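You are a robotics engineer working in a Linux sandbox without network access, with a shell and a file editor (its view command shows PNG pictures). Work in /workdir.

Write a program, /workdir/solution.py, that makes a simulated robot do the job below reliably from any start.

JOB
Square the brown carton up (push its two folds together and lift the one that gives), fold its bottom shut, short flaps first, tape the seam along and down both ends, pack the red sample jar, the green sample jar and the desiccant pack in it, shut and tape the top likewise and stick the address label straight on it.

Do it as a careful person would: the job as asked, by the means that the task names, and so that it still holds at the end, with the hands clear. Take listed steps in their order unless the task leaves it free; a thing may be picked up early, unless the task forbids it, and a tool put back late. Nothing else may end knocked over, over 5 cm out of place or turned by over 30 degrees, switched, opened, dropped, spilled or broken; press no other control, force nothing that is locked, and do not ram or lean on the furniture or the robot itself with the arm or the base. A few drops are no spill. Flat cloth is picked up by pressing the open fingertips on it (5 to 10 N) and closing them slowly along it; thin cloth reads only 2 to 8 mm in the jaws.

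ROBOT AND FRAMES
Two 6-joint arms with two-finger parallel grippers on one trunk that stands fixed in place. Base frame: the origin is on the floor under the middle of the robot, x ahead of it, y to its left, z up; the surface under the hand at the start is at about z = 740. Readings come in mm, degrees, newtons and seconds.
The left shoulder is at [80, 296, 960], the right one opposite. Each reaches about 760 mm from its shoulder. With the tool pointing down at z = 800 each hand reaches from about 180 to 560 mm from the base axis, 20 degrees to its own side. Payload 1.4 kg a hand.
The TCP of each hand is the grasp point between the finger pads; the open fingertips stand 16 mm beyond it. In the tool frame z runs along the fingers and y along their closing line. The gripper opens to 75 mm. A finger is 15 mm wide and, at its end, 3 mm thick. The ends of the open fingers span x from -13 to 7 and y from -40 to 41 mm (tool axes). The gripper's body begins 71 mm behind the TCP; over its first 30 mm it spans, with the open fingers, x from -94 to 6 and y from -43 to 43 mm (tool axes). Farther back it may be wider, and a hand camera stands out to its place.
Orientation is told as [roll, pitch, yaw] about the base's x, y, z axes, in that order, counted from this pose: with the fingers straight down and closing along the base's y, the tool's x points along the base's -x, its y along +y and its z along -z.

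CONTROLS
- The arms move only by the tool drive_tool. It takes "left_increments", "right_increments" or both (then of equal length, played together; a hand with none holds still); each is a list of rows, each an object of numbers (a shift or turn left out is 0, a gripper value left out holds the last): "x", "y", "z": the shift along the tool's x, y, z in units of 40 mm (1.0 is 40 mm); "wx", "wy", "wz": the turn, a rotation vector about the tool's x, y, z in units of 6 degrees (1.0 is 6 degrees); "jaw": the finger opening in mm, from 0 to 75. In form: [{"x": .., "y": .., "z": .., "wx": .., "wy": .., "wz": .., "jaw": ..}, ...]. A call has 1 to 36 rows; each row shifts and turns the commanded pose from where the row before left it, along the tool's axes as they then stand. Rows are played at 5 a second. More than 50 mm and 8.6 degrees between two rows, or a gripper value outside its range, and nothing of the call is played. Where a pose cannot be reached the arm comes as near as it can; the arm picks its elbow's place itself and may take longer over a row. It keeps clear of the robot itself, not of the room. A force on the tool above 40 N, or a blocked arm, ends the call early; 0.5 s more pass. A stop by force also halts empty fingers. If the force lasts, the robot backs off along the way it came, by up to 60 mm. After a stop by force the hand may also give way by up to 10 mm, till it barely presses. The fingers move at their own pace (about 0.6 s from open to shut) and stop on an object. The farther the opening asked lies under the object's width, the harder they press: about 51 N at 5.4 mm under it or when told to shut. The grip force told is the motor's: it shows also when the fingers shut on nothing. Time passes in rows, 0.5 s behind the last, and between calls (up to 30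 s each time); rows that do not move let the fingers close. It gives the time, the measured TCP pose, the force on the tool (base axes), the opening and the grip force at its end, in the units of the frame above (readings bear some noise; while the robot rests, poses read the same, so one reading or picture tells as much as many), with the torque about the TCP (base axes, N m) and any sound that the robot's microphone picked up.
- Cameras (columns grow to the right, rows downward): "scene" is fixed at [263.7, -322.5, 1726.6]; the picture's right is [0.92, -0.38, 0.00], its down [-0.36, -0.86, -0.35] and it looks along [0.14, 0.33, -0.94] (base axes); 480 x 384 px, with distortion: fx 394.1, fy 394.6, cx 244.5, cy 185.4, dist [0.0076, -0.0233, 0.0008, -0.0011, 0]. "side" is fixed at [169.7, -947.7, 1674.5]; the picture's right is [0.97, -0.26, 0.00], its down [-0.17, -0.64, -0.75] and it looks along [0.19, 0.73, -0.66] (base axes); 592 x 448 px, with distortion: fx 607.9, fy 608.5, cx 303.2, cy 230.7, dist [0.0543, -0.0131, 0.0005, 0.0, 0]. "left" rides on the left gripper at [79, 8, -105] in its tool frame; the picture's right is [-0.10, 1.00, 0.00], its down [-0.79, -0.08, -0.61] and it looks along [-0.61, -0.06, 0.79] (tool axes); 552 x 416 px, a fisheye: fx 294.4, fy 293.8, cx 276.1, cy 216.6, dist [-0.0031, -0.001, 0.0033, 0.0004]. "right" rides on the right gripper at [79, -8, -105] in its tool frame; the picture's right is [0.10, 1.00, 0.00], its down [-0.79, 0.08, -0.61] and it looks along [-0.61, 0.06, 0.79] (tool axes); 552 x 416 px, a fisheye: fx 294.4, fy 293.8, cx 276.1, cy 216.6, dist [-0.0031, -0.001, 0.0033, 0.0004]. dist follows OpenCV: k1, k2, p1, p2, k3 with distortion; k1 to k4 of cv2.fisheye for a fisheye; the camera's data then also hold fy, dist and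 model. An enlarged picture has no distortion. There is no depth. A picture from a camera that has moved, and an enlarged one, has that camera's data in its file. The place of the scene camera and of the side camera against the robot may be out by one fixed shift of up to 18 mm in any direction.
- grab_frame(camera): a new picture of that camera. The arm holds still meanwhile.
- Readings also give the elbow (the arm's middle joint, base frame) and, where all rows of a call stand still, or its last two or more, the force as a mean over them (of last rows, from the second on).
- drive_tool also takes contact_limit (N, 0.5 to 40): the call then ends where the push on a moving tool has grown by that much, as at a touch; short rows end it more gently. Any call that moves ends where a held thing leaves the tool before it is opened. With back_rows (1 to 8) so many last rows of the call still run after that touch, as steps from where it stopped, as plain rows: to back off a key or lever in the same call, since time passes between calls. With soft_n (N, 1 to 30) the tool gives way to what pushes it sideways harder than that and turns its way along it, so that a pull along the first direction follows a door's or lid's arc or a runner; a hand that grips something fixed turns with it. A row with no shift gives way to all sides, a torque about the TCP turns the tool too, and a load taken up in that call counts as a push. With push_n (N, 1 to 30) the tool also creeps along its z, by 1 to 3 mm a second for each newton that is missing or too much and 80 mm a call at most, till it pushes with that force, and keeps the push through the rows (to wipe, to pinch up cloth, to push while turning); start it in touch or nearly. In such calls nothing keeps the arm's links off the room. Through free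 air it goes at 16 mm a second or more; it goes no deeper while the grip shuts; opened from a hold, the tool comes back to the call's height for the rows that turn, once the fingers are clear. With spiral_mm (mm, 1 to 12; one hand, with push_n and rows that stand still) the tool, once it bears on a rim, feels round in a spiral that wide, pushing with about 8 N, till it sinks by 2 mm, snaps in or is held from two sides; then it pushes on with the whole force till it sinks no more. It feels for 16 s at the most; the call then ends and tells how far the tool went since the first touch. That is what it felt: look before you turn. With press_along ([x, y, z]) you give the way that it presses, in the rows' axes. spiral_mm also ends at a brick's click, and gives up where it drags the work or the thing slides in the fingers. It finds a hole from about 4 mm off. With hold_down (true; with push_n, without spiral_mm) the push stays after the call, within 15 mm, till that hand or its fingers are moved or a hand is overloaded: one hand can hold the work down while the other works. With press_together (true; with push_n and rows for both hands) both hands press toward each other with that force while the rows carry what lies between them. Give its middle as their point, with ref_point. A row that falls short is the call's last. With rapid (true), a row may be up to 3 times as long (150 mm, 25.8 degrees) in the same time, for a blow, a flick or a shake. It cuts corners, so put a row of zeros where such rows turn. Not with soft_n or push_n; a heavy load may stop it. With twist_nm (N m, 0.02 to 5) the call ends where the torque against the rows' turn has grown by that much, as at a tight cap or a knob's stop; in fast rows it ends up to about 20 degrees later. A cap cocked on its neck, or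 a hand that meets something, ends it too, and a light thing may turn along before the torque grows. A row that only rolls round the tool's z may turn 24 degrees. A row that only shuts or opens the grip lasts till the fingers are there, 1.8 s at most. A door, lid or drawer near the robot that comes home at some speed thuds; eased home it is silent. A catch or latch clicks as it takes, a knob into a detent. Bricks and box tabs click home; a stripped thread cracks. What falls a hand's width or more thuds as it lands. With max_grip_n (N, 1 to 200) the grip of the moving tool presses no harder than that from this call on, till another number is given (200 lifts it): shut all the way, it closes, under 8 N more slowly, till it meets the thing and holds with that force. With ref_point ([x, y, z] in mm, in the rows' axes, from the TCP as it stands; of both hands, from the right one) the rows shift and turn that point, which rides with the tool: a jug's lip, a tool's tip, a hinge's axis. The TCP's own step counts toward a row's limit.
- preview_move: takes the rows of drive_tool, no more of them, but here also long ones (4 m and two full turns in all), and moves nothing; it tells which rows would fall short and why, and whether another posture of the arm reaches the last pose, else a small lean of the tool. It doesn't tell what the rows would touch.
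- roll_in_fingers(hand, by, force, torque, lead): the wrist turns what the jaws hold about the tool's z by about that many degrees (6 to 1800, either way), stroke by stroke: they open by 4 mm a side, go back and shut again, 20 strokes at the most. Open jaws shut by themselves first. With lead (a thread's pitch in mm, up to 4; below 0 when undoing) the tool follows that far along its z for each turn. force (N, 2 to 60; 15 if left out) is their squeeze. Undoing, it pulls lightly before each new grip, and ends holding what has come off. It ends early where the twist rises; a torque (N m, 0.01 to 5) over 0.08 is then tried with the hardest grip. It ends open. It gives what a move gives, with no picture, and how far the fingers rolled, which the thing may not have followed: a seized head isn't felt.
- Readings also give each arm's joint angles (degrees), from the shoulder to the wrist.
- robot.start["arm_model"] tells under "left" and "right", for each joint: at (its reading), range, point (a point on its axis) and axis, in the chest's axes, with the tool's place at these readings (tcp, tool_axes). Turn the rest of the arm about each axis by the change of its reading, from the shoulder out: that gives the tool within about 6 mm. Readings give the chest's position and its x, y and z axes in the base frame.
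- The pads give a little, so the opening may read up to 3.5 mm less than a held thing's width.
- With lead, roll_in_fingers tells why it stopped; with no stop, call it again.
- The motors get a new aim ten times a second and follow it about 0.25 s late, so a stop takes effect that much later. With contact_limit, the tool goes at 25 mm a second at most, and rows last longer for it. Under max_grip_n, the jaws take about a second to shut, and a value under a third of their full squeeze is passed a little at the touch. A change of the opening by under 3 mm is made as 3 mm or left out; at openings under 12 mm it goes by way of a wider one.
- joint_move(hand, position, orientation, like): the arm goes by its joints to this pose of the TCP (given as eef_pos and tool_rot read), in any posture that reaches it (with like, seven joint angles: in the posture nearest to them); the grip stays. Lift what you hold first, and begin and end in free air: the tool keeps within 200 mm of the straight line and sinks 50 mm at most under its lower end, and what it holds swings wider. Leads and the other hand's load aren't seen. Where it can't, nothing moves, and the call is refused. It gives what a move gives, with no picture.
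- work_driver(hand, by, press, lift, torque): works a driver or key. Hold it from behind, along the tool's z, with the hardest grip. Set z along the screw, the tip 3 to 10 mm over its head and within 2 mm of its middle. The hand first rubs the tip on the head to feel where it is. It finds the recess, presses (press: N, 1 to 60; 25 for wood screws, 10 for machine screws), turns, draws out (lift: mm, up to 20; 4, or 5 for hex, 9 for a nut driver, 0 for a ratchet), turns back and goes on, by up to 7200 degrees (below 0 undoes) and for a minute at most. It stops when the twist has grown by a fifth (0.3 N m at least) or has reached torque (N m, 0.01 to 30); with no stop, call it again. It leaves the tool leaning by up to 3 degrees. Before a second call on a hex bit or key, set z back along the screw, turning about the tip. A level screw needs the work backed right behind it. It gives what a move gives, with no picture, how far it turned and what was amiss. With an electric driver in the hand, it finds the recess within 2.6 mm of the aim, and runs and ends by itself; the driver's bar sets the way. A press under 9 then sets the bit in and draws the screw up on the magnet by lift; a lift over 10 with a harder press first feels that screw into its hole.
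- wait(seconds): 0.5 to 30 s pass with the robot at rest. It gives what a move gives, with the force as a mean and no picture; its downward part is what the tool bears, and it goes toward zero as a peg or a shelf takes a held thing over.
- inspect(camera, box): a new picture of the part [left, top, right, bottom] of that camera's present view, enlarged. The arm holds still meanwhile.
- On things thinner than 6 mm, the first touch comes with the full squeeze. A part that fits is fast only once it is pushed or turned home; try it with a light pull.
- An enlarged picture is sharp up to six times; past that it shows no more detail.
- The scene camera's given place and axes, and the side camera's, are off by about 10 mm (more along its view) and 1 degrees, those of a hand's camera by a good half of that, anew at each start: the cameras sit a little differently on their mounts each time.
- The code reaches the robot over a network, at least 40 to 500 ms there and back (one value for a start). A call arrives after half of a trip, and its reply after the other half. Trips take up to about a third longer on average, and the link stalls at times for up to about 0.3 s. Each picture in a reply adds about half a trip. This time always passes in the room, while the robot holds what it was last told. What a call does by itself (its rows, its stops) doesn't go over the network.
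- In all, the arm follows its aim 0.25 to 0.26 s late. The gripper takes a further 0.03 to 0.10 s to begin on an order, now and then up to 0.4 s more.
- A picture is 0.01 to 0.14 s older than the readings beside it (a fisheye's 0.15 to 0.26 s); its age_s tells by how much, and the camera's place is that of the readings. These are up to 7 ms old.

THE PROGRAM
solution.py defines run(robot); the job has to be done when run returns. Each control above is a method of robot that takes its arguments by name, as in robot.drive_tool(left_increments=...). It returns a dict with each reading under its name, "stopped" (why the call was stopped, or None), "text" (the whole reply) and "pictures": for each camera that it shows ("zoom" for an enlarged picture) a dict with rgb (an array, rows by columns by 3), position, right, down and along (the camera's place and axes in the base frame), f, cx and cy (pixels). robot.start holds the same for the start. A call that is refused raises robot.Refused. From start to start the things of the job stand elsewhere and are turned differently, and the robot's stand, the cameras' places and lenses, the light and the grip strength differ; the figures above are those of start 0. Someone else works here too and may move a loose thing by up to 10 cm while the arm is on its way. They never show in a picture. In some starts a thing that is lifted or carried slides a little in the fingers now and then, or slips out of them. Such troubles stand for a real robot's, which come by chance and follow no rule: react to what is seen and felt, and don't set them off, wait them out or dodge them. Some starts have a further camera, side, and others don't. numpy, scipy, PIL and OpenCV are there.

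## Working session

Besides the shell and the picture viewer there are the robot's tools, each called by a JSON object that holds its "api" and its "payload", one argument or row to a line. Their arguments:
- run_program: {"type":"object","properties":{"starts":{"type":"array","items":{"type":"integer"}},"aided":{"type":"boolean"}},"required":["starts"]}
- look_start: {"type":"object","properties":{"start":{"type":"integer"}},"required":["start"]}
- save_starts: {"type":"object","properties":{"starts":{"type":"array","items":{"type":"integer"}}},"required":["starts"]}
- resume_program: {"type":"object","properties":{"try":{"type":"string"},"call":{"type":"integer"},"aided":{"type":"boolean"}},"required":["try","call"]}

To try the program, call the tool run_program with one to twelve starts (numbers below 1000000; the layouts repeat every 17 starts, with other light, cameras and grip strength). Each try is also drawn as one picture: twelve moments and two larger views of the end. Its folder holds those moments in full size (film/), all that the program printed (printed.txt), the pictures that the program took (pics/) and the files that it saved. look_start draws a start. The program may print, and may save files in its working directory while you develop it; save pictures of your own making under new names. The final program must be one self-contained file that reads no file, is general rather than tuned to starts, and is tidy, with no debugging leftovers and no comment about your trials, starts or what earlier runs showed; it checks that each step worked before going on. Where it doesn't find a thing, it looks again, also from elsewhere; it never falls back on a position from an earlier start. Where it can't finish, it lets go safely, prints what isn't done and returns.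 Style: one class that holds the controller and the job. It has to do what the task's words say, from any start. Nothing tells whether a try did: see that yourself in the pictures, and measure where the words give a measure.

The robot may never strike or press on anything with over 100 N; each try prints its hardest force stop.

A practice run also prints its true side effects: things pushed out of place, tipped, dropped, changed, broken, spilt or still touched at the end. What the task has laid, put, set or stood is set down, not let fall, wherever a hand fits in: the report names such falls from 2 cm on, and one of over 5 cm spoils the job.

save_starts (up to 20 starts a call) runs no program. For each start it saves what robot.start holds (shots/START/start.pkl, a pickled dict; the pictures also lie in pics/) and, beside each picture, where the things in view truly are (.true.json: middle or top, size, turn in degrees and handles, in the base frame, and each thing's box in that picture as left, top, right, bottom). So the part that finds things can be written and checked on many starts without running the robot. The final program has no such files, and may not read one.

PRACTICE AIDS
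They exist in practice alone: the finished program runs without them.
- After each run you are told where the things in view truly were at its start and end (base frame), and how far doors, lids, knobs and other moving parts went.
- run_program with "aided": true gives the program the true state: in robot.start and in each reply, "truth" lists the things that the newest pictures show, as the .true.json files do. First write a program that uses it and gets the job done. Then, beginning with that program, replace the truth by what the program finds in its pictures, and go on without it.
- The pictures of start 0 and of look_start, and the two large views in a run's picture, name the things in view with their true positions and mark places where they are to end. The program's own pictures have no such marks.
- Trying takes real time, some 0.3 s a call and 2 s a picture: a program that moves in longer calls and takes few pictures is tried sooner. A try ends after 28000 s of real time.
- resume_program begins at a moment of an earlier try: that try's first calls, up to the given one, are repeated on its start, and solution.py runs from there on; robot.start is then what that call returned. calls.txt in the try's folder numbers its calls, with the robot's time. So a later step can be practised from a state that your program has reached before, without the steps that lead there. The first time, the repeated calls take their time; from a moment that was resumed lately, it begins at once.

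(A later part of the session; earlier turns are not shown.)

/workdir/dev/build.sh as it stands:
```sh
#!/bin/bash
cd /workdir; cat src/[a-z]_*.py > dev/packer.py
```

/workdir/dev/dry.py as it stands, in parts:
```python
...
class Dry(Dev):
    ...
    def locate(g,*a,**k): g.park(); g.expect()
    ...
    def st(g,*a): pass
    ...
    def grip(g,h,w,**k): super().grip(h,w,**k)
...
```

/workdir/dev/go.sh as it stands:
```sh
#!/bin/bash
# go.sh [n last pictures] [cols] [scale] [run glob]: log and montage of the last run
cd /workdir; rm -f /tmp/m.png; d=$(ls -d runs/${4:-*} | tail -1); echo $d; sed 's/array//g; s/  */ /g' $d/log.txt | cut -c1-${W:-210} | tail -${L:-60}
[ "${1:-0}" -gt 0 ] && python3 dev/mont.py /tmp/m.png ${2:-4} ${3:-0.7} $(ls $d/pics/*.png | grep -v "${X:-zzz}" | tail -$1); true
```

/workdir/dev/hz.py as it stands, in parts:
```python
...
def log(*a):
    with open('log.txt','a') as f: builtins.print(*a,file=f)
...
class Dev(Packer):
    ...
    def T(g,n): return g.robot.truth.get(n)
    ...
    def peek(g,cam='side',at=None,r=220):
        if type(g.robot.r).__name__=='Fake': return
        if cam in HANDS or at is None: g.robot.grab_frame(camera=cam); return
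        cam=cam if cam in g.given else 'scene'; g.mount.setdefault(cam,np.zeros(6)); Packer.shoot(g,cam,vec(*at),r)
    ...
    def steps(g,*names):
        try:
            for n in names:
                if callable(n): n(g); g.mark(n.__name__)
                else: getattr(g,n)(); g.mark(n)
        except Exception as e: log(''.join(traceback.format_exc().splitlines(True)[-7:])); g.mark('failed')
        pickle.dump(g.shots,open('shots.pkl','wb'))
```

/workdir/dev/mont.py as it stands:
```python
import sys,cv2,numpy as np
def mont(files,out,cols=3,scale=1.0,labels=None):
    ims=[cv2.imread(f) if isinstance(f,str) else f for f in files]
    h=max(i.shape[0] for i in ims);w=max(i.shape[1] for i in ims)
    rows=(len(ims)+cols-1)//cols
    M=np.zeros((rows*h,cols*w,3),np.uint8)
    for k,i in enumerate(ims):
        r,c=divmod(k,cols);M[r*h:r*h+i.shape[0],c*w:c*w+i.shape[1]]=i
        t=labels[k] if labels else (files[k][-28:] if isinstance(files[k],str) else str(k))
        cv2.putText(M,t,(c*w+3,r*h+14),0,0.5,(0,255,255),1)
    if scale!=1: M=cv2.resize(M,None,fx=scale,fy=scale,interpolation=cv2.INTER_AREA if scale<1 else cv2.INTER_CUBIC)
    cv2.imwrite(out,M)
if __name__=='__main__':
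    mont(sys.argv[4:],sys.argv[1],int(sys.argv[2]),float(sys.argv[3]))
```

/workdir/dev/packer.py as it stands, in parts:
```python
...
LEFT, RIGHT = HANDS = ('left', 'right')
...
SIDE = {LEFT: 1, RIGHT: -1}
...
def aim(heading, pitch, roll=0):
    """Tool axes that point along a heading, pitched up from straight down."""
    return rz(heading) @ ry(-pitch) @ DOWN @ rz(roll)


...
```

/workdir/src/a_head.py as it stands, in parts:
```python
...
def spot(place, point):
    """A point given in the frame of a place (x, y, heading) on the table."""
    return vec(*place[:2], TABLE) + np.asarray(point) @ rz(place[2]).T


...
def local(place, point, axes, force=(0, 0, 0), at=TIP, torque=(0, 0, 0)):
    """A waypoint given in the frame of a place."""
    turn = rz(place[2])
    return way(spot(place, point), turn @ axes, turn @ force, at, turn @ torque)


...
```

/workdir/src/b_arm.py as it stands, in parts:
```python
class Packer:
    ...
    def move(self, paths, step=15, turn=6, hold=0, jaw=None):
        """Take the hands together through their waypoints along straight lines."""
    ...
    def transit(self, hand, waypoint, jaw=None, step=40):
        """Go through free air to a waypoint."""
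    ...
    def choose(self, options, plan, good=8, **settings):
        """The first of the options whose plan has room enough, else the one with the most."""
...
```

```bash
cd /workdir; cat dev/job.py; sed -n 1,200p dev/rig.py | cut -c1-260
```

```text
from plan import *
I3=np.eye(3)
class Job(Plan):
    def world(g):
        O=g.mem['obst']
        for n,half in(('red sample jar',(25,25,20)),('green sample jar',(25,25,20)),('desiccant pack',(45,24,12))):
            t=T(g,n)
            if t: O[n]=(A(*t['centre']),Rz(t['yaw']),A(*half))
        t=T(g,'address label')
        if t and 'feeder' not in O: C=Rz(t['yaw']+90); O['feeder']=(A(*t['centre'][:2],777)+C@A(15,0,0),C,A(74,60,38))
        O.setdefault('gun',(A(460,-490,769),Rz(10),A(170,70,30)))
    def box(g):
        P={n:T(g,n) for n in('brown carton','back wall','left wall','right wall')}
        return {n:A(*t['centre']) for n,t in P.items() if t}
    def fit(g):
        "truth: centre, axes (x to the left wall, y to the back wall, z to the top)"
        P=g.box(); u=P['left wall']-P['right wall']; v=P['back wall']-P['brown carton']; c=(P['left wall']+P['right wall'])/2
        u/=np.linalg.norm(u); v-=u*(u@v); v/=np.linalg.norm(v); return c,np.c_[u,v,np.cross(u,v)]
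    def lying(g):
        t=T(g,'brown carton'); return A(*t['centre'][:2],740),t['yaw']+90
    def lock(g,end=85):
        o,hd=g.lying(); C=Rz(hd); W=lambda a,b,z:o+C@A(a,b,z)
        def flap(f,r=62,off=4,F=0):
            c,s=cs(f); return tp('left',W(-47-r*c-off*s,115-r*s+off*c,42),aim(hd-80+60*f/90,60,65+20*f/90),C@A(s,-c,0)*F)
        g.move(left=flap(0,off=20))
        for a,b in((0,20),(25,50),(55,end)):
            g.move(left=[flap(f,F=min(5.5,2+f/5)) for f in np.linspace(a,b,5)],step=8); g.pic('scene'); g.st('left'); log(C.T@(tip(g,'left')-W(-47,115,0))); angs(g)
        g.move(left=[flap(a) for a in(end-25,end-45)]+[flap(0,off=25)],step=20)
        g.move(left=(g.cmd['left'][0]+A(0,0,70),None),right=(g.cmd['right'][0]+A(0,-30,70),None),step=12); g.pic('scene'); angs(g)
    def quarter(g,c0,c1,hd,half,lift,F=10,d0=27,d1=114):
        "squeeze at c0, roll a quarter turn about y, set down at c1"
        C=Rz(hd); RL=C@Ry(-20)@Rx(-45)@D0; n=C[:,1]
        def pose(c,f,out,F):
            R=C@Ry(d0+(d1-d0)*f)@Rz(-38)@Rx(90)@D0
            return tp('left',c+n*(half+out),RL,-n*F),tp('right',c-n*(half+out),R,n*F,(2,0,16))
        def go(L,**k): g.move(left=[p[0] for p in L],right=[p[1] for p in L],**k)
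        a=pose(c0,0,35,0); g.goto(left=a[0],right=a[1],jaw={'left':0,'right':75})
        go([pose(c0,0,-2,0)],step=6); go([pose(c0,0,0,F)],step=6); g.pic('side'); g.st('left'); g.st('right'); angs(g)
        up=lambda f:A(*(c0+(c1-c0)*f)[:2],lift)
        go([pose(up(0),0,0,F)],step=15); g.pic('side'); angs(g)
        go([pose(up(f),f,0,F) for f in np.linspace(0,1,7)[1:]],step=15,turn=5); g.pic('side'); g.st('left'); g.st('right'); angs(g)
        go([pose(c1-A(0,0,4),1,0,F)],step=8); g.pic('side'); angs(g)
        go([pose(c1-A(0,0,4),1,0,0),pose(c1,1,35,0)],step=8); g.pic('side'); angs(g); log(g.box())
    def stand(g,c1):
        o,hd=g.lying(); rw=T(g,'right wall')['now']; C=Rz(hd); c,s=cs(rw)
        c0=o+C@A(0,-80*c,3.4+80*s); G=A(-108,24-80*c,80*s+1.7); RG=aim(-42,80,90); RP=aim(-42,68,90)
        g.mem['obst']['box']=(c0,C,A(131,119+80*c,84))
        g.goto(right=(A(330,-420,930),aim(0,15)),left=(c0+C@(G+A(-68,25,8)),C@aim(-42,62,90)),jaw=60); g.st('left')
        g.move(left=(c0+C@(G+A(0,0,5)),C@RP),step=15); g.pic('left'); g.jaw('left',0,2); g.mem['jaw']['left']=0; g.st('left'); g.pic('side'); angs(g)
        def pose(f,up):
            B=Rz(hd+(90-hd)*f**1.5)@Ry(90*f); c,s=cs(90*f)
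            P=A(*(c0+(c1-c0)*f)[:2],740+84*c+131*s+up)+A(-25,45,0)*np.sin(np.pi*f)
            return P+B@G,B@RG
        g.move(left=[pose(f,18) for f in np.linspace(0.05,.5,6)],step=15,turn=5); g.pic('side'); angs(g)
        g.move(left=[pose(f,18) for f in np.linspace(.6,1,5)],step=15,turn=5); g.pic('side'); g.st('left'); angs(g)
        g.move(left=pose(1,-3),step=6); g.st('left'); g.jaw('left',45,2); g.mem['jaw']['left']=45
        p,R=g.cmd['left']; g.move(left=(p+A(-20,0,60),R),step=15); g.pic('side'); angs(g); log(g.fit())
    def upright(g,near):
        "truth: centre and seam heading (closest to near) of the standing box"
        if type(g.robot).__name__=='Fake' and 'fc' in g.mem: return g.mem['fc'],g.mem.get('fa',near)
        P=g.box(); a=T(g,'brown carton')['yaw']; a=(a-near+90)%180-90+near
        c=(P['left wall']+P['right wall'])/2 if 'left wall' in P and 'right wall' in P else (P['brown carton']+P['back wall'])/2 if 'back wall' in P else A(*T(g,'inside')['top'])
        return c[:2],a
    def setbox(g,c,a,top): g.mem['obst']['box']=(A(*c,(740+top)/2),Rz(a),A(125,88,(top-740)/2))
    def park(g,h):
        s=1 if h=='left' else -1; g.goto(**{h:(A(300,330 if s>0 else -430,960),aim(0,15))})
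    def turn(g,a0,a1,c1,zh):
        g.pic('scene'); c0,a0=g.upright(a0); g.setbox(c0,a0,zh+80)
        def pose(f,up,k):
            a=a0+(a1-a0)*f; return A(*(c0+(c1-c0)*f),up)+Rz(a)@A(k[1],k[2],zh+55),aim(a+k[4],k[3])
        off=lambda P:(P[0]+A(0,0,55)-P[1][:,2]*20,P[1])
        K=[(h,x,y,p,r) for h in H for x in(-50,-25,0,25) for y in(82,-82) for p in(20,30,40,50,60) for r in(0,180)]
        sc=lambda k:min(min(ik(k[0],*P)[1] for P in[pose(f,6,k) for f in np.linspace(0,1,6)]+[off(pose(f,0,k)) for f in(0,1)]),15)-abs(k[1])/50
        k=max(K,key=sc); h=k[0]; log('turn by',k,sc(k))
        g.park(H[h=='left']); g.goto(**{h:off(pose(0,0,k))},jaw=60); g.move(**{h:pose(0,0,k)},step=15); g.jaw(h,0,2); g.st(h)
        g.move(**{h:[pose(f,6,k) for f in np.linspace(0,1,10)]+[pose(1,-2,k)]},step=15,turn=6); g.st(h); g.jaw(h,50,2); g.mem['jaw'][h]=50
        g.move(**{h:off(pose(1,0,k))},step=20); g.mem.update(fc=c1,fa=a1); g.pic('scene'); c,a=g.upright(a1); log('turned',c,a); angs(g); g.setbox(c,a,zh+80)
    def pair(g,near,half,zh,rest,end,M,pitch,r=62,skew=(0,0)):
        "fold the flaps that stand to the left and right"
        c,a=g.upright(near); C=Rz(a-90*(near>45))
        def pose(h,f,off,F,pi):
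            s=1 if h=='left' else -1; k,n=cs(f)
            return tp(h,A(*c,zh)+C@A(0,s*(half-r*n+off*k),r*k+off*n),C@aim(-90*s+skew[int(s<0)],pi),C@A(0,-s*k,-n)*F)
        g.goto(right=pose('right',rest[1]/2,45,0,pitch[0]),left=pose('left',rest[0]/2,45,0,pitch[0]),jaw=0)
        for fs in(np.linspace(0,.3,5),np.linspace(.37,.65,5),np.linspace(.72,1,5)):
            g.move(**{h:[pose(h,q+(end-q)*f,4,min(1,.3+f*3)*M/r,pitch[0]+(pitch[1]-pitch[0])*f) for f in fs] for h,q in zip(H,rest)},step=8); g.pic('side'); angs(g)
            log([C.T@(tip(g,h)-A(*c,zh)) for h in H],g.force('left'),g.force('right'))
        g.move(**{h:[pose(h,end-20,4,0,pitch[1]),pose(h,end-40,10,0,pitch[1]),pose(h,end-50,45,0,pitch[1])] for h in H},step=15); g.pic('scene'); angs(g)
    def pin(g,c,a,zh,s,f,u=92,F=0,pitch=68,up=0):
        "left hand on the long flap of side s, at the end that a points to"
        C=Rz(a); B=Rx(s*f)
        return bear('left',A(*c,zh+up)+C@(A(0,s*80,0)+B@A(u,s*1.7,55)),C@B@aim(180,pitch),(0,0,-F),(0,0,0),C@A(s*(.5-F*.055*np.sin(np.radians(f)))*(F>0),0,0))
    def grip(g,h,w,n=2): g.jaw(h,w,n); g.mem['jaw'][h]=w
    def tuck(g,zh,a1,c1):
        "hold the short flaps down, roll the long flaps over them, turn the box"
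        c,a=g.upright(90); C=Rz(a); g.setbox(c,a,zh+80); L,R='left','right'
        pin=lambda f,**k:g.pin(c,a,zh,-1,f,**k)
        wed=lambda z,p,F=0,v=55:tp('right',A(*c,z)+C@A(0,v,0),aim(a-90,p),(0,0,-F))
        g.goto(left=pin(0,u=170),right=wed(zh+110,20,v=30),jaw={'left':50,'right':75})
        g.move(right=[wed(zh+60,8,v=45),wed(zh+30,4),wed(zh-28,4,6)],step=12); angs(g)
        g.move(left=pin(0),step=15); g.grip(L,0)
        g.move(left=[pin(f,F=5) for f in(0,10,20,33)],turn=4,step=8)
        g.move(left=[pin(f,F=5) for f in(36,42,50)],right=[wed(zh+10,6),wed(zh+55,10,v=50),wed(zh+110,20,v=35)],turn=5,step=15)
        g.park(R); g.move(left=[pin(76,F=4),pin(60,F=2),pin(40)],turn=5,step=8)
        g.move(left=[g.pin(c+(c1-c)*f,a+(a1-a)*f,zh,-1,40,up=8) for f in np.linspace(0,1,6)]+[g.pin(c1,a1,zh,-1,40,up=-2)],turn=5,step=15)
        g.mem.update(fc=c1,fa=a1); g.pic('scene'); angs(g)
    def second(g,zh,a):
        c,a=g.upright(a); C=Rz(a); g.setbox(c,a,zh+70); L,R='left','right'; c1,a1=g.mem['fc'],g.mem['fa']
        def top(f,off=4,F=0): return tp(R,A(*c,zh)+C@(A(-45,-80,0)+Rx(-f)@A(0,-off,55)),Rz(20)@Ry(-22)@Rz(60)@D0,C@Rx(-f+6)@A(0,F,0))
        g.move(left=[g.pin(c1,a1,zh,-1,f,F=4) for f in(45,62)],turn=5,step=8)
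        g.goto(right=top(62,62),jaw=0); g.move(right=[top(60),top(60,F=4)],step=12); g.pic('side'); angs(g)
        g.grip(L,24); g.move(left=g.pin(c1,a1,zh,-1,62,u=165),step=20); angs(g)
        g.move(right=[top(f,F=F) for f,F in((70,7),(80,9),(90,11))],step=8); g.pic('side'); angs(g); log(C.T@(tip(g,R)-A(*c,zh)))
        c,a=g.upright(a); pin=lambda f,**k:g.pin(c,a,zh,1,f,pitch=50,**k); g.setbox(c,a,zh+70)
        g.goto(left=pin(0,u=175,up=20),jaw=50); g.move(left=pin(0),step=15); g.grip(L,0); g.st(L)
        g.move(left=[pin(f,F=4) for f in(0,20,40,60,78)],turn=5,step=8); g.pic('side'); angs(g)
        g.move(left=[pin(60,F=2),pin(40)],right=[top(70,F=2),top(48,40)],turn=5,step=12); g.grip(L,30); g.move(left=pin(40,u=170,up=15),step=20)
        g.park(R); g.pic('scene'); angs(g); g.setbox(*g.upright(a),zh+60)
    def gun(g):
        t=T(g,'blue tape gun')
        if t and 'handles' in t and type(g.robot).__name__!='Fake': g.mem['gunat']=(A(*t['handles'][0][:2],769),t['yaw'])
        else: log('gun not seen',t)
        return g.mem.get('gunat',(A(347,-519,769),10))
    def setgun(g,p,a): g.mem['obst']['gun']=(p+Rz(a)@A(95,15,0),Rz(a),A(158,66,30))
    def grab(g,p,R):
        g.goto(right=(p+A(0,0,85),R),jaw=62); g.move(right=(p,R),step=10,hold=1); g.st('right'); g.jaw('right',0,3); g.mem['jaw']['right']=0; g.st('right')
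    def drop(g):
        g.jaw('right',62,3); g.mem['jaw']['right']=62; g.rel('right',A(0,0,85),step=15)
    def swing(g,a1):
        p,a=g.gun(); g.setgun(p,a); g.grab(p,Rz(a)@GG); c=p+Rz(a)@A(129.5,26.5,0)
        def pose(b,z,w): return bear('right',c-Rz(b)@A(129.5,26.5,0)+A(0,0,z),Rz(b)@GG,(0,0,w),GG.T@GCOM)
        g.move(right=[pose(a,10,4.3),pose(a1,10,4.3),pose(a1,0,0)],step=8,turn=4); g.drop(); g.mem['gunat']=(c-Rz(a1)@A(129.5,26.5,0),a1); g.pic('right'); log(g.gun()); g.setgun(*g.gun())
    def gp(g,P,Rg,F=(0,0,0)):
        return bearw('right',np.array(P,float)-Rg@(ROLLER-GX),Rg@GR,[(GR.T@(GCOM-GX),(0,0,4.3)),(GR.T@(ROLLER-GX),F)])
    def rol(g):
        p,R=g.pose('right'); return p+R@GR.T@(ROLLER-GX)
    def fetch(g):
        p,a=g.gun(); g.mem['gun']=(p,a); g.grab(p+Rz(a)@GX,Rz(a)@GR)
        g.move(right=g.gp(p+Rz(a)@ROLLER+A(0,0,90),Rz(a)),step=12); del g.mem['obst']['gun']
        L=[(x,y,z) for x,y in[(129.5+54*cs(k)[0],26.5+54*cs(k)[1]) for k in range(0,360,30)]+[(-60,0),(200,-45),(247,-32),(235,-45),(225,-5),(160,-40),(100,-30)] for z in(-29,29)]
        g.mem['load']['right']=(np.array(L)-GX)@GR; g.pic('side'); log(T(g,'blue tape gun'))
    def press(g,c,a,zt,x=-75,F=17):
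        C=Rz(a); R=C@aim(0,32); W=lambda z,y=0:A(*c,zt)+C@A(x,y,z)
        g.goto(left=tp('left',W(100,-4),R),jaw=75); g.move(left=tp('left',W(50,-4),R),step=12); g.pic('left'); log(C.T@(tip(g,'left')-W(0)))
        g.move(left=[tp('left',W(50*(1-f),-4*(1-f)),R,(0,0,-F*f)) for f in np.linspace(.2,1,5)],step=10); angs(g)
        g.move(left=[tp('left',W(0),R,(0,0,-k)) for k in(F+5,F+5,F)],step=10,jaw=45); g.pic('left'); g.st('left'); log(C.T@(tip(g,'left')-W(0))); angs(g)
GR=Rz(180)@Ry(22)@D0; GX=A(35,0,0)
import numpy as np, cv2, time, pickle, builtins
from kin import *
np.set_printoptions(precision=1,suppress=True,linewidth=200)
H=('left','right')
def log(*a):
    with open('log.txt','a') as f: builtins.print(*a,file=f)
def A(*a): return np.array(a,float)
def frame(z,y=None,x=None):
    z=np.asarray(z,float);z=z/np.linalg.norm(z)
    if y is not None:
        y=np.asarray(y,float);y=y-z*(y@z);y/=np.linalg.norm(y);x=np.cross(y,z)
    else:
        x=np.asarray(x,float);x=x-z*(x@z);x/=np.linalg.norm(x);y=np.cross(z,x)
    return np.c_[x,y,z]
def ang(A,B): return np.degrees(Rot.from_matrix(A.T@B).magnitude())
def lerp(a,b,t): return a[0]+(b[0]-a[0])*t, a[1]@Rot.from_rotvec(Rot.from_matrix(a[1].T@b[1]).as_rotvec()*t).as_matrix()
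class Rig:
    def __init__(s,robot,cmd=None):
        s.robot=robot; s.mem={}; s.n=0; s.r=robot.start; s.cmd={h:s.pose(h) for h in H}; s.truth=robot.start.get('truth'); s.cams=dict(robot.start.get('pictures',{}))
    def pose(s,h): return np.array(s.r[h+'_eef_pos'],float),rpy2R(s.r[h+'_tool_rot'])
    def force(s,h): return np.array(s.r.get(h+'_mean force',s.r[h+'_ft_force']),float)
    def take(s,r):
        if 'left_eef_pos' in r: s.r=r
        if r.get('truth'): s.truth=r['truth']
        s.n=getattr(s,'n',0)+1; s.save()
        return r
    def save(s): pickle.dump({k:v for k,v in s.r.items() if k not in('pictures',)}|{'truth':s.truth,'cmd':s.cmd,'mem':s.mem},open(f'st{s.n}.pkl','wb'))
    def resume(s,run,n):
        d=pickle.load(open(f'/workdir/runs/{run}/st{n}.pkl','rb')); s.cmd=d['cmd']; s.mem=d['mem']; s.n=n; s.truth=s.truth or d['truth']
        if type(s.robot).__name__=='Fake': s.robot.P=dict(s.cmd); s.robot.r.update(d); s.truth=d['truth']; s.r=d
    def st(s,h,tag=''):
        tag=f'#{s.n} {tag}'
        p,R=s.pose(h);c=s.cmd[h]
        log(f"{tag} t={s.r['time_s']} {h[0]} p={p} e={p-c[0]} er={np.degrees(Rot.from_matrix(R@c[1].T).as_rotvec())} F={s.force(h)} w={s.r[h+'_grip_width']} {(s.r['stopped'] or '')[:70]}")
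    def play(s,paths,jaw=None,**kw):
        "paths: hand -> list of poses"
        n=len(next(iter(paths.values())))
        for h,P in paths.items():
            for p,R in P:
                q,m=ik(h,p,R)
                if m<0.5: log('UNREACHABLE',h,p,R2rpy(R),q); raise RuntimeError('unreachable')
        for i in range(0,n,36):
            args={}
            for h,P in paths.items():
                a=s.cmd[h];rows=[]
                for b in P[i:i+36]:
                    row=dict(zip(('x','y','z','wx','wy','wz'),map(float,[*(a[1].T@(b[0]-a[0])/40),*(np.degrees(Rot.from_matrix(a[1].T@b[1]).as_rotvec())/6)])))
                    j=jaw.get(h) if isinstance(jaw,dict) else jaw
                    if j is not None: row['jaw']=float(j)
                    rows.append(row);a=b
                args[h+'_increments']=rows
            r=s.take(s.robot.drive_tool(**args,**kw))
            if 'out of reach' in r['text']: log('SHORT',r['text'][r['text'].find('out of reach')-11:][:200].split('\n')[0])
            if r['stopped']:
                log('STOP',r['stopped'])
                for h in H: s.cmd[h]=s.pose(h)
                s.save(); return r
            for h,P in paths.items(): s.cmd[h]=P[i:i+36][-1]
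            s.save()
        return r
    def move(s,step=30,turn=7,hold=0,jaw=None,**kw):
        "left/right: a pose or a list of poses"
        tg={h:kw.pop(h) for h in H if h in kw}
        tg={h:(t if isinstance(t,list) else [t]) for h,t in tg.items()}
        paths={h:[] for h in tg}; cur=dict(s.cmd)
        for k in range(len(next(iter(tg.values())))):
            w={h:(cur[h][0] if t[k][0] is None else np.array(t[k][0],float),cur[h][1] if t[k][1] is None else t[k][1]) for h,t in tg.items()}
            n=max(int(np.ceil(max(np.linalg.norm(t[0]-cur[h][0])/step-1e-6,ang(t[1],cur[h][1])/turn-1e-6,1))) for h,t in w.items())
            for h in w: paths[h]+=[lerp(cur[h],w[h],(i+1)/n) for i in range(n)]; cur[h]=w[h]
        for h in tg: paths[h]+=[cur[h]]*hold
        return s.play(paths,jaw,**kw)
    def rel(s,h,d,**kw): return s.move(**{h:(s.cmd[h][0]+d,None)},**kw)
    def jaw(s,h,w,n=3,**kw):
        return s.take(s.robot.drive_tool(**{h+'_increments':[{'jaw':float(w)}]*n},**kw))
    def jmove(s,h,p,R):
        q,m=ik(h,p,R)
        if m<.5: log('UNREACHABLE',h,p,q); raise RuntimeError('unreachable')
        r=s.take(s.robot.joint_move(hand=h,position=[float(v) for v in p],orientation=[float(v) for v in R2rpy(R)],like=[float(v) for v in (q[0],q[1],0,*q[2:])]))
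        s.cmd[h]=(np.array(p,float),R); s.save(); return r
    def pic(s,cam):
        s.cams[cam]=s.take(s.robot.grab_frame(camera=cam))['pictures'][cam]; return s.cams[cam]
    def zoomat(s,cam,P,half):
        P=np.array(P,float)
        c=s.cams.get(cam) if cam not in H else None
        c=c or s.pic(cam)
        u=project(c,np.array([P],float))[0]; hh,ww=c['rgb'].shape[:2]
        d=half*c['f']/np.linalg.norm(P-c['position'])
        b=[max(0,u[0]-d),max(0,u[1]-d*.8),min(ww,u[0]+d),min(hh,u[1]+d*.8)]
        return s.take(s.robot.inspect(camera=cam,box=[int(v) for v in b]))['pictures']['zoom']
def project(c,P):
    X=(P-c['position'])@np.c_[c['right'],c['down'],c['along']]
    K=np.array([[c['f'],0,c['cx']],[0,c.get('fy',c['f']),c['cy']],[0,0,1]])
    if c.get('model')=='fisheye':
        r=np.hypot(X[:,0],X[:,1]);t=np.arctan2(r,X[:,2]);k=c['dist']
        t=t*(1+k[0]*t**2+k[1]*t**4+k[2]*t**6+k[3]*t**8)
        return X[:,:2]*(t/np.maximum(r,1e-9))[:,None]*[K[0,0],K[1,1]]+K[:2,2]
    return cv2.projectPoints(X.reshape(-1,1,3),np.zeros(3),np.zeros(3),K,np.array(c.get('dist',[0.]*5),float))[0].reshape(-1,2)
def T(g,name):
    for t in g.truth or []:
        if t['name']==name or t['name']=='brown carton '+name: return t
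def angs(g,tag=''):
    o=[]
    for n in('right wall','left wall','back wall','left bottom flap','right bottom flap','front bottom flap','back bottom flap','left top flap','right top flap','front top flap','back top flap'):
        t=T(g,n)
        if t: o.append(''.join(w[0] for w in n.split())+'='+str(int(t['now'])))
    c=T(g,'brown carton')
    log(f'#{g.n}',tag,' '.join(o),(c['centre'],c['yaw'],c['tilt']) if c else None)
KJ=np.array([80,80,80,10,10,10.])
def bear(h,p,R,F,at=(0,0,16),M=(0,0,0)):
    "pose to command so that the tool stands at p,R while it pushes with F at the tool point at"
    q,m=ik(h,p,R); F=np.array(F,float)
    w=np.r_[F,np.cross(R@np.array(at,float)/1000,F)+M]
    return fk(h,q+np.degrees(jac(h,q).T@w/KJ))
def tipat(P,R,tip=(-3,0,16)): return np.array(P,float)-R@np.array(tip,float)
def tip(g,h,t=(-3,0,16)):
    p,R=g.pose(h); return p+R@np.array(t,float)
def tp(h,P,R,F=(0,0,0),t=(-3,0,16)): return bear(h,tipat(P,R,t),R,F,t)
def jgo(g,step=35,turn=7.5,hold=0,jaw=None,**kw):
    "joint-space interpolation played as rows"
    tg={h:kw.pop(h) for h in H if h in kw}; Q={}
    for h,t in tg.items():
        q,m=ik(h,*t)
        if m<.5: log('UNREACHABLE',h,t[0],q); raise RuntimeError('unreachable')
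        Q[h]=(ik(h,*g.cmd[h])[0],q)
    n=1
    while True:
        P={h:[fk(h,a+(b-a)*i/n) for i in range(n+1)] for h,(a,b) in Q.items()}
        if all(np.linalg.norm(a[0]-b[0])<=step and ang(a[1],b[1])<=turn for p in P.values() for a,b in zip(p,p[1:])): break
        n+=1
    return g.play({h:p[1:]+[p[-1]]*hold for h,p in P.items()},jaw,**kw)
def bearw(h,p,R,loads):
    "loads: (tool point, force that the tool exerts there)"
    q,m=ik(h,p,R); w=np.zeros(6)
    for at,F in loads: F=np.array(F,float); w+=np.r_[F,np.cross(R@np.array(at,float)/1000,F)]
    return fk(h,q+np.degrees(jac(h,q).T@w/KJ))
GG=Ry(-25)@D0; ROLLER=A(235.5,-32.5,0); GCOM=A(115,10,0)
def U(hd,lean,side=0): return Rz(hd)@Rx(90+side)@Rz(-(90-lean))
def gunp(P,Rg,F=(0,0,0)):
    R=Rg@GG; return bearw('right',np.array(P,float)-Rg@ROLLER,R,[(GG.T@GCOM,(0,0,4.3)),(GG.T@ROLLER,F)])
def roller(g):
    p,R=g.pose('right'); return p+R@GG.T@ROLLER
def cs(a): return np.cos(np.radians(a)),np.sin(np.radians(a))
def aim(hd,pitch,roll=0):
    "tool pointing at heading hd, pitch deg from straight down, rolled about own z"
    return Rz(hd)@Ry(-pitch)@D0@Rz(roll)
```

```bash
cd /workdir; ls runs | tail -12; for r in 021 023 041 042; do echo "--- $r"; cat runs/${r}*/solution.py | cut -c1-260; done
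```

```text
043_start0
043_start3
043_start5
043_start8
044_start0
044_start10
044_start12
044_start13
044_start2
044_start7
045_start13
046_start13
--- 021
import sys; sys.path.insert(0,'/workdir/dev')
from rig import *
def cs(a): return np.cos(np.radians(a)),np.sin(np.radians(a))
def run(robot):
    g=Rig(robot)
    c=T(g,'brown carton')['centre']; x=c[0]-15; yl=c[1]+115; yr=c[1]-275; yh=c[1]-115
    RL=Ry(-25)@Rx(-35)@D0; RR=D0
    g.move(right=tp('right',[x,yr-20,775],RR),left=tp('left',[x,yl+18,780],RL),jaw=0)
    g.move(right=tp('right',[x,yr-20,732],RR),left=tp('left',[x,yl+18,738],RL),step=6,hold=1)
    zl=tip(g,'left')[2]; zr=tip(g,'right')[2]
    def go(F,P,R,RL=RL,Fz=0,**k):
        g.move(right=tp('right',P,R,[0,F,-Fz]),left=tp('left',[x,yl+3,zl],RL,[0,-F,-3]),**k)
        g.pic('scene'); log(F,tip(g,'left'),g.force('left'),tip(g,'right'),g.force('right')); angs(g)
    go(3,[x,yr-3,zr+2],RR,step=6)
    go(16,[x,yr-3,zr+6],RR,step=10)
    go(18,[x,yr-3,zr+18],RR,step=4)
    RL2=Ry(-30)@Rx(-52)@D0
    for a,F in ((15,15),(30,8),(50,4),(70,3),(90,3),(105,3),(120,3)):
        c_,s_=cs(a); go(F,[x,yh-158*c_-5*s_,zr+150*s_],Rx(min(a/3,35))@D0,RL if a<40 else RL2,Fz=F*.3*s_,step=12)
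    g.zoomat('scene',[x,-70,800],250)
    for a in (100,70,50):
        c_,s_=cs(a); go(0,[x,yh-158*c_-5*s_,zr+150*s_],Rx(25)@D0,RL2,step=12)
    g.move(right=[(g.cmd['right'][0]+A(0,-30,80),None),tp('right',[x,-200,950],Rx(10)@D0)],left=[(g.cmd['left'][0]+A(0,10,30),None),(g.cmd['left'][0]+A(0,80,160),None)])
    g.zoomat('side',[x,-70,800],250); angs(g)
--- 023
import sys; sys.path.insert(0,'/workdir/dev')
from rig import *
def run(robot):
    g=Rig(robot); g.resume('021_start0',31)
    t=T(g,'brown carton'); hd=t['yaw']+90; C=Rz(hd); o=A(*t['centre'][:2],740)
    W=lambda a,b,z: o+C@A(a,b,z)
    RR=C@Rx(30)@D0; RL=C@Ry(-25)@Rx(-35)@D0; FT=(-3,39,16); RT=(-3,-37.5,16)
    def top(th,Fy,Fz,out=0):
        c,s=cs(th); r=126
        P=tipat(W(-15,-115-r*c-3.4*s-out,3.4+r*s-3.4*c),RR,RT)
        return bearw('right',P,RR,[(RT,C@A(0,Fy,0)),(FT,(0,0,-Fz))])
    def stop(F,out=0,z=5): return tp('left',W(-15,118+out,z),RL,C@A(0,-F,-2 if F else 0))
    def flap(f,r=58,off=6):
        c,s=cs(f); return tp('left',W(-47-r*c-off*s,115-r*s+off*c,60),aim(hd-70+25*f/90,58,65+20*f/90))
    p=top(59,0,0,25); g.move(right=[(p[0]+A(0,0,60),p[1]),p],left=[stop(0,20,40),stop(0,15,3)],jaw={'right':75},step=15)
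    for th,Fy,Fz in((62,2,0),(75,3,1),(88,3,3),(89,2,15)):
        g.move(right=top(th,Fy,Fz),left=stop(Fy),step=8); g.pic('scene'); log(tip(g,'right',RT),g.force('right')); angs(g)
    g.move(left=[stop(0,15,15),stop(0,40,80)]); jgo(g,left=flap(0,off=25)); g.zoomat('side',W(-60,0,80),200); angs(g)
    for f in(30,60,85,105):
        g.move(left=[flap(f-20),flap(f-10),flap(f)],step=8); g.zoomat('scene',W(-60,0,80),200); log(tip(g,'left'),g.force('left')); angs(g)
    g.move(left=[flap(60),flap(0,off=30)]); g.pic('scene'); angs(g)
    g.move(right=top(89,1,0),step=8); g.move(right=(g.cmd['right'][0]+A(0,-30,40),None),step=8); g.zoomat('side',W(-60,0,80),200); angs(g)
--- 041
import sys; sys.path.insert(0,'/workdir/dev')
from job import *
def run(robot):
    g=Job(robot); g.resume('037_start0',138); g.world(); g.mem.update(fc=A(418,-124),fa=-38)
    c,a,zt=A(418,-124),-38,925.4; C=Rz(a); W=lambda *p:A(*c,zt)+C@A(*p); b=A(-8,13,-5)
    def P(x,z,lean,F=(0,0,0)): return g.gp(W(x,0,z)+C@b,U(a,lean,6),C@A(*F))
    def see(x=None,z=0):
        log(C.T@(g.rol()-W(0,0,0)),C.T@g.force('right'),np.linalg.norm(g.cmd['right'][0]-g.pose('right')[0]).round(),ang(g.cmd['right'][1],g.pose('right')[1]).round(),g.r['right_grip_width'])
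        if x is not None:
            g.zoomat('side',W(x,0,z),130); t=T(g,'blue tape gun')
            if t and 'handles' in t: log('   gun',C.T@(A(*t['centre'])-W(0,0,0)),C.T@(A(*t['handles'][0])-W(0,0,0)),t['tilt'])
    g.move(right=P(155,-55,8),step=12); see()
    g.move(right=[P(131,-55,8),P(131,-55,8,(-4.5,0,0))],step=6,hold=2); see(130,-20)
    g.move(right=[P(131,-12,8,(-6,0,0)),P(131,-12,8)],step=6); see(130,-20)
    g.move(right=[P(135,22,8),P(112,22,12),P(112,12,12,(0,0,-5))],step=6); see()
    g.move(right=P(45,12,15,(0,0,-10)),step=6); see(90,-10)
    R=C@aim(0,32); g.move(left=[tp('left',W(-75,0,0),R),tp('left',W(-85,0,30),R),tp('left',W(-140,60,60),R)],step=12)
    g.setbox(c,a,930); RL=C@aim(-55,55)
    g.goto(left=tp('left',W(-10,130,60),RL),jaw=0); see()
    g.move(right=[P(-20,12,20,(0,0,-8))],step=8); see(0,0)
    g.move(right=[P(-85,12,25,(0,0,-8))],step=8); see(0,0)
    g.move(left=[tp('left',W(40,55,30),RL),tp('left',W(40,55,0),RL),tp('left',W(40,55,0),RL,(0,0,-17))],step=12)
    g.move(right=[P(-100,12,25,(0,0,-8)),P(-100,14,30)],step=6); see(-90,0)
    g.move(right=[P(-110,18,40),P(-138,16,50),P(-138,-14,55),P(-131,-14,55,(2,0,0))],step=6); see(-120,-20)
    g.move(right=[P(-131,-14,55,(6,0,0)),P(-131,-55,58,(6,0,0))],step=6); see(-120,-20)
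    g.move(right=P(-131,-55,40,(5,0,0)),step=6,turn=4); see(-120,-20)
    g.move(right=P(-131,-55,25,(5,0,0)),step=6,turn=4); see(-120,-20)
    g.move(right=[P(-131,-55,25),P(-175,-55,25)],step=8); see(-120,-20); angs(g)
    g.move(right=P(-175,60,25),step=15)
    g.move(left=[tp('left',W(40,55,0),RL),tp('left',W(20,90,60),RL)],step=15); g.mem['obst']['box']=(W(0,0,-90),C,A(120,85,92))
    g.goto(left=tp('left',W(-130,150,-20),C@aim(-50,70))); g.pic('left'); g.pic('scene')
--- 042
import sys; sys.path.insert(0,'/workdir/dev')
from job import *
def run(robot):
    g=Job(robot); g.resume('041_start0',153); g.world(); g.mem.update(fc=A(418,-124),fa=-38)
    c,a,zt=A(418,-124),-38,925.4; C=Rz(a); W=lambda *p:A(*c,zt)+C@A(*p); b=A(-8,13,-5)
    def P(x,z,lean,F=(0,0,0)): return g.gp(W(x,0,z)+C@b,U(a,lean,6),C@A(*F))
    def see(x=None,z=0):
        log(C.T@(g.rol()-W(0,0,0)),C.T@g.force('right'),np.linalg.norm(g.cmd['right'][0]-g.pose('right')[0]).round(),ang(g.cmd['right'][1],g.pose('right')[1]).round(),g.r['right_grip_width'])
        if x is not None:
            g.zoomat('side',W(x,0,z),130); t=T(g,'blue tape gun')
            if t and 'handles' in t: log('   gun',C.T@(A(*t['centre'])-W(0,0,0)),C.T@(A(*t['handles'][0])-W(0,0,0)),t['tilt'])
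    RL=C@aim(-55,50)
    g.move(left=[tp('left',W(40,55,30),RL),tp('left',W(40,55,0),RL),tp('left',W(40,55,0),RL,(0,0,-13))],step=12)
    g.move(right=[P(-106,12,25,(0,0,-8)),P(-106,14,30)],step=6); see(-90,0)
    g.move(right=[P(-110,18,40),P(-138,16,50),P(-138,-14,55),P(-131,-14,55,(2,0,0))],step=6); see(-120,-20)
    g.move(right=[P(-131,-14,55,(6,0,0)),P(-131,-55,58,(6,0,0))],step=6); see(-120,-20)
    g.move(right=P(-131,-55,40,(5,0,0)),step=6,turn=4); see(-120,-20)
    g.move(right=P(-131,-55,25,(5,0,0)),step=6,turn=4); see(-120,-20)
    g.move(right=[P(-131,-55,25),P(-160,-55,25)],step=8); see(-120,-20); angs(g)
    g.move(right=[P(-160,40,25),P(-160,100,25)],step=15); see(-120,0)
    g.move(left=[tp('left',W(40,55,0),RL),tp('left',W(20,90,60),RL)],step=15); g.mem['obst']['box']=(W(0,0,-90),C,A(120,85,92))
    g.goto(right=P(-50,150,25),left=tp('left',W(-170,120,0),C@aim(-20,60))); g.pic('left'); g.pic('scene')
```

View /workdir/start0/pics/000_side.png

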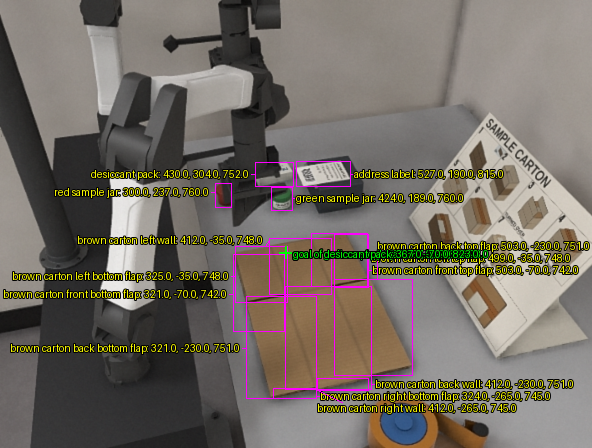

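```bash
cd /workdir; cat > solution.py <<'E'
import sys; sys.path.insert(0,'/workdir/dev')
from hz import *
def run(robot):
    g=Dev(robot)
    def drag(g):
        g.locate()
        for jaw,d in((0,(-50,20,8)),(60,(-30,10,-12))):
            p=g.carton[:3].copy()
            w=lambda o,h,p,z,F:local(p,(-40,130*SIDE[h],z),aim(*o),(0,0,-F))
            O={h:g.choose([(hd,pi) for pi in(10,20,30,40) for hd in(0,-25,-50,25)],lambda o:{h:[w(o,h,p,50,0),w(o,h,p,9,8),w(o,h,p+d,9,8)]},opening=jaw) for h in HANDS}; log(O)
            W=lambda p,z,F:{h:w(O[h],h,p,z,F) for h in HANDS}
            for h in HANDS: g.transit(h,W(p,50,0)[h],jaw=jaw)
            g.move(W(p,8,0),step=8); g.move(W(p,9,8)); g.st(LEFT); g.st(RIGHT)
            g.move(W(p+d,9,8),step=8,turn=2); g.st(LEFT); g.st(RIGHT); g.move(W(p+d,9,0)); g.move(W(p+d,60,0)); log(p+d); g.locate()
    def label(g):
        p=g.place['label']; w=lambda o,x,z=75:local(p,(x,0,z),aim(o[0],o[1],o[2]))
        o=g.choose([(hd,pi,ro) for pi in(75,65) for hd in(0,-15,-30) for ro in(90,-90)],lambda o:{LEFT:[w(o,-90),w(o,-40),w(o,-170,90)]},without=('feeder',),opening=30); log(o)
        g.transit(LEFT,w(o,-90),jaw=30); g.peek(LEFT); g.move({LEFT:w(o,-40)},step=8); g.st(LEFT); g.peek(LEFT); g.grip(LEFT,0); g.st(LEFT); g.peek('side',spot(p,(-40,0,75)),130)
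        for x,z in((-70,78),(-110,82),(-170,90)): g.move({LEFT:w(o,x,z)},step=8); g.st(LEFT); g.peek('side',spot(p,(x,0,75)),130); log(g.T('address label'))
        g.peek(LEFT)
    g.steps('calibrate','survey',drag,label)
E
bash dev/build.sh; python3 dev/dry.py 13
```

```text
-- start 13
== calibrate call 2 t=7 cpu=0
== survey call 2 t=7 cpu=0
{'left': (-25, 40), 'right': (0, 10)}
[ 462. -280.    8.]
{'left': (-25, 40), 'right': (0, 10)}
[ 482. -290.  -12.]
== drag call 20 t=58 cpu=0
(0, 65, 90)
None
None
None
== label call 26 t=71 cpu=1
```

{"api": "run_program", "payload": {
  "starts": [13],
  "aided": true
}}

```text
start 13: the program ran to its end; ended at 143 s after 82 calls; force stops 0; side effects: parcel label is still touched; picture: runs/047_start13/film.png
truly, at the start (base frame, mm): brown carton middle [512.0, -220.0, 742.0], turned -90.0 degrees; red sample jar middle [628.0, -69.0, 760.0], turned 99.0 degrees; brown carton inside top [467.0, -220.0, 823.0], turned -90.0 degrees; green sample jar middle [409.0, 80.0, 760.0], turned -90.0 degrees; desiccant pack middle [499.0, 64.0, 752.0], turned -16.0 degrees; address label middle [627.0, 40.0, 815.0], turned -90.0 degrees; brown carton left bottom flap middle [424.0, -185.0, 748.0], turned to 0.0 degrees (shut 90.0, open 0.0); brown carton front bottom flap middle [421.0, -220.0, 742.0], turned to 0.0 degrees (shut 90.0, open 0.0); brown carton back bottom flap middle [421.0, -380.0, 751.0], turned to 0.0 degrees (shut 90.0, open 0.0); brown carton left wall middle [512.0, -185.0, 748.0], turned to 2.0 degrees (shut 90.0, open 0.0); brown carton back wall middle [512.0, -380.0, 751.0], turned to 178.0 degrees (shut 90.0, open 0.0); brown carton left top flap middle [599.0, -185.0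, 748.0], turned to 0.0 degrees (shut 90.0, open 0.0); brown carton front top flap middle [603.0, -220.0, 742.0], turned to 0.0 degrees (shut 90.0, open 0.0); brown carton back top flap middle [603.0, -380.0, 751.0], turned to 0.0 degrees (shut 90.0, open 0.0)
truly, at the end (base frame, mm): brown carton middle [464.0, -207.0, 742.0], turned -91.0 degrees; red sample jar middle [628.0, -69.0, 760.0], turned 99.0 degrees; brown carton inside top [420.0, -207.0, 823.0], turned -91.0 degrees; green sample jar middle [409.0, 80.0, 760.0], turned -90.0 degrees; desiccant pack middle [499.0, 64.0, 752.0], turned -16.0 degrees; address label middle [492.0, 42.0, 797.0], turned -90.0 degrees; label feeder middle [653.0, 40.0, 777.0], turned -90.0 degrees; brown carton left wall middle [465.0, -172.0, 748.0], turned to 2.0 degrees (shut 90.0, open 0.0); brown carton left bottom flap middle [377.0, -171.0, 748.0], turned to 0.3 degrees (shut 90.0, open 0.0); brown carton left top flap middle [552.0, -174.0, 748.0], turned to 0.0 degrees (shut 90.0, open 0.0); brown carton front bottom flap middle [373.0, -206.0, 742.0], turned to 0.0 degrees (shut 90.0, open 0.0); brown carton front top flap middle [555.0, -209.0, 742.0], turned to -0.0 degrees (shut 90.0, open 0.0); brown carton back wall middle [462.0, -367.0, 751.0], turned to 178.0 degrees (shut 90.0, open 0.0); brown carton back bottom flap middle [370.0, -366.0, 751.0], turned to 0.0 degrees (shut 90.0, open 0.0); brown carton back top flap middle [553.0, -369.0, 751.0], turned to 0.0 degrees (shut 90.0, open 0.0)
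truly, parts that move: brown carton left bottom flap turns from 90 (shut) to 0 (open) degrees: 0 at the start, 0 to 0.3 on the way, 0.3 at the end; brown carton front bottom flap turns from 90 (shut) to 0 (open) degrees: 0 at the start, 0 to 0.1 on the way, 0 at the end; brown carton back bottom flap turns from 90 (shut) to 0 (open) degrees: 0 at the start, 0 to 0 on the way, 0 at the end; brown carton left wall turns from 90 (shut) to 0 (open) degrees: 2 at the start, 2 to 2 on the way, 2 at the end; brown carton back wall turns from 90 (shut) to 0 (open) degrees: 178 at the start, 178 to 178 on the way, 178 at the end; brown carton left top flap turns from 90 (shut) to 0 (open) degrees: 0 at the start, 0 to 0 on the way, 0 at the end; brown carton front top flap turns from 90 (shut) to 0 (open) degrees: 0 at the start, 0 to 0 on the way, -0 at the end; brown carton back top flap turns from 90 (shut) to 0 (open) degrees: 0 at the start, 0 to 0 on the way, 0 at the end
```

```bash
cd /workdir; bash dev/go.sh 8 4 0.7
```

```text
runs/047_start13
gauge [-8.8 -1.4 0.1]
== calibrate call 38 t=66.8
== survey call 41 t=73.2
#45 seen [ 503 -302 0 2 25 5 -1 5] | 
{'left': (-25, 40), 'right': (0, 10)}
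#49 l tip=[ 460.6 -172.9 750.4] e=[-2.2 -1. 1.5] er=[-0. 0.3 -0.3] F=[ 0.3 -0.6 8.4] w=0.0
#49 r tip=[ 464.7 -432.2 750.8] e=[ 1.2 -0.5 1.8] er=[ 0.2 -0.5 -0.2] F=[-1.8 1.4 7.4] w=0.0
#50 l tip=[ 412.4 -152.1 750.8] e=[16.7 6.1 1.3] er=[ 0.2 -2.2 1.8] F=[ 6.3 -4.3 5.6] w=0.0
#50 r tip=[ 455.2 -427.8 753.1] e=[ 22.1 -11.2 3.5] er=[-1.6 -4.9 -0.5] F=[ 6.2 -2.1 5.4] w=0.0
[ 453.1 -281.7 8.1]
#57 seen [ 472 -295 7 1 2 0 -2 5] | 
{'left': (-25, 30), 'right': (0, 10)}
#61 l tip=[ 414.2 -171.2 748.5] e=[-1.5 0.2 -0.3] er=[-0.2 0.9 -0.2] F=[-0.9 3.2 8.7] w=59.8
#61 r tip=[ 449.8 -430.9 751.8] e=[ 1.9 -1.6 2.8] er=[ 0.1 -0.4 -0.2] F=[ 3.5 -1.7 8.7] w=60.1
#62 l tip=[ 414.3 -160.5 749.3] e=[ 1.2 -7.8 0. ] er=[-1.7 -0.7 0.5] F=[ 3. -5. 7.5] w=59.8
#62 r tip=[ 418. -422.4 753.9] e=[ 26.1 -10.5 4.2] er=[-1.9 -5.4 0.2] F=[ 6.2 -1.9 5.4] w=60.1
[ 441.5 -285.4 -5. ]
#69 seen [ 455 -289 -1 2 2 -1 -1 5] | 
== drag call 69 t=128.0
(0, 65, 90)
#72 l tip=[577.8 37.3 820.7] e=[-0.8 -1.2 5.5] er=[-0.7 -0.6 0.2] F=[-2.8 2.9 1.8] w=29.9
#74 l tip=[579.4 36.6 823.8] e=[ 0.7 -2. 8.5] er=[-0.2 -1.4 0.2] F=[-2.4 0.3 1.3] w=0.4
#76 l tip=[552. 39.4 816.2] e=[ 3.4 0.9 -2. ] er=[-0.2 -0.6 0. ] F=[ 4.3 -3. -4. ] w=0.0
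{'name': 'address label', 'centre': [595.0, 44.0, 829.0], 'size': [76.0, 114.0, 0.0], 'yaw': -90.0, 'tilt': 40, 'foot_top_z': [805.0, 853.0], 'n': 77}
#78 l tip=[508.2 40.3 813.2] e=[-0.2 1.7 -8.6] er=[ 0.7 0.7 -0.2] F=[ 0.9 0. -1.9] w=0.4
{'name': 'address label', 'centre': [557.0, 44.0, 812.0], 'size': [76.0, 114.0, 0.0], 'yaw': -90.0, 'tilt': 9, 'foot_top_z': [800.0, 823.0], 'n': 79}
#80 l tip=[449.9 38.2 825.2] e=[ 1.4 -0.3 -4.7] er=[ 0.3 0.4 -0.1] F=[ 1.8 -2.1 -1.9] w=0.4
{'name': 'address label', 'centre': [492.0, 42.0, 797.0], 'size': [76.0, 114.0, 0.0], 'yaw': -90.0, 'tilt': 39, 'foot_top_z': [763.0, 830.0], 'n': 81}
== label call 82 t=142.3
```

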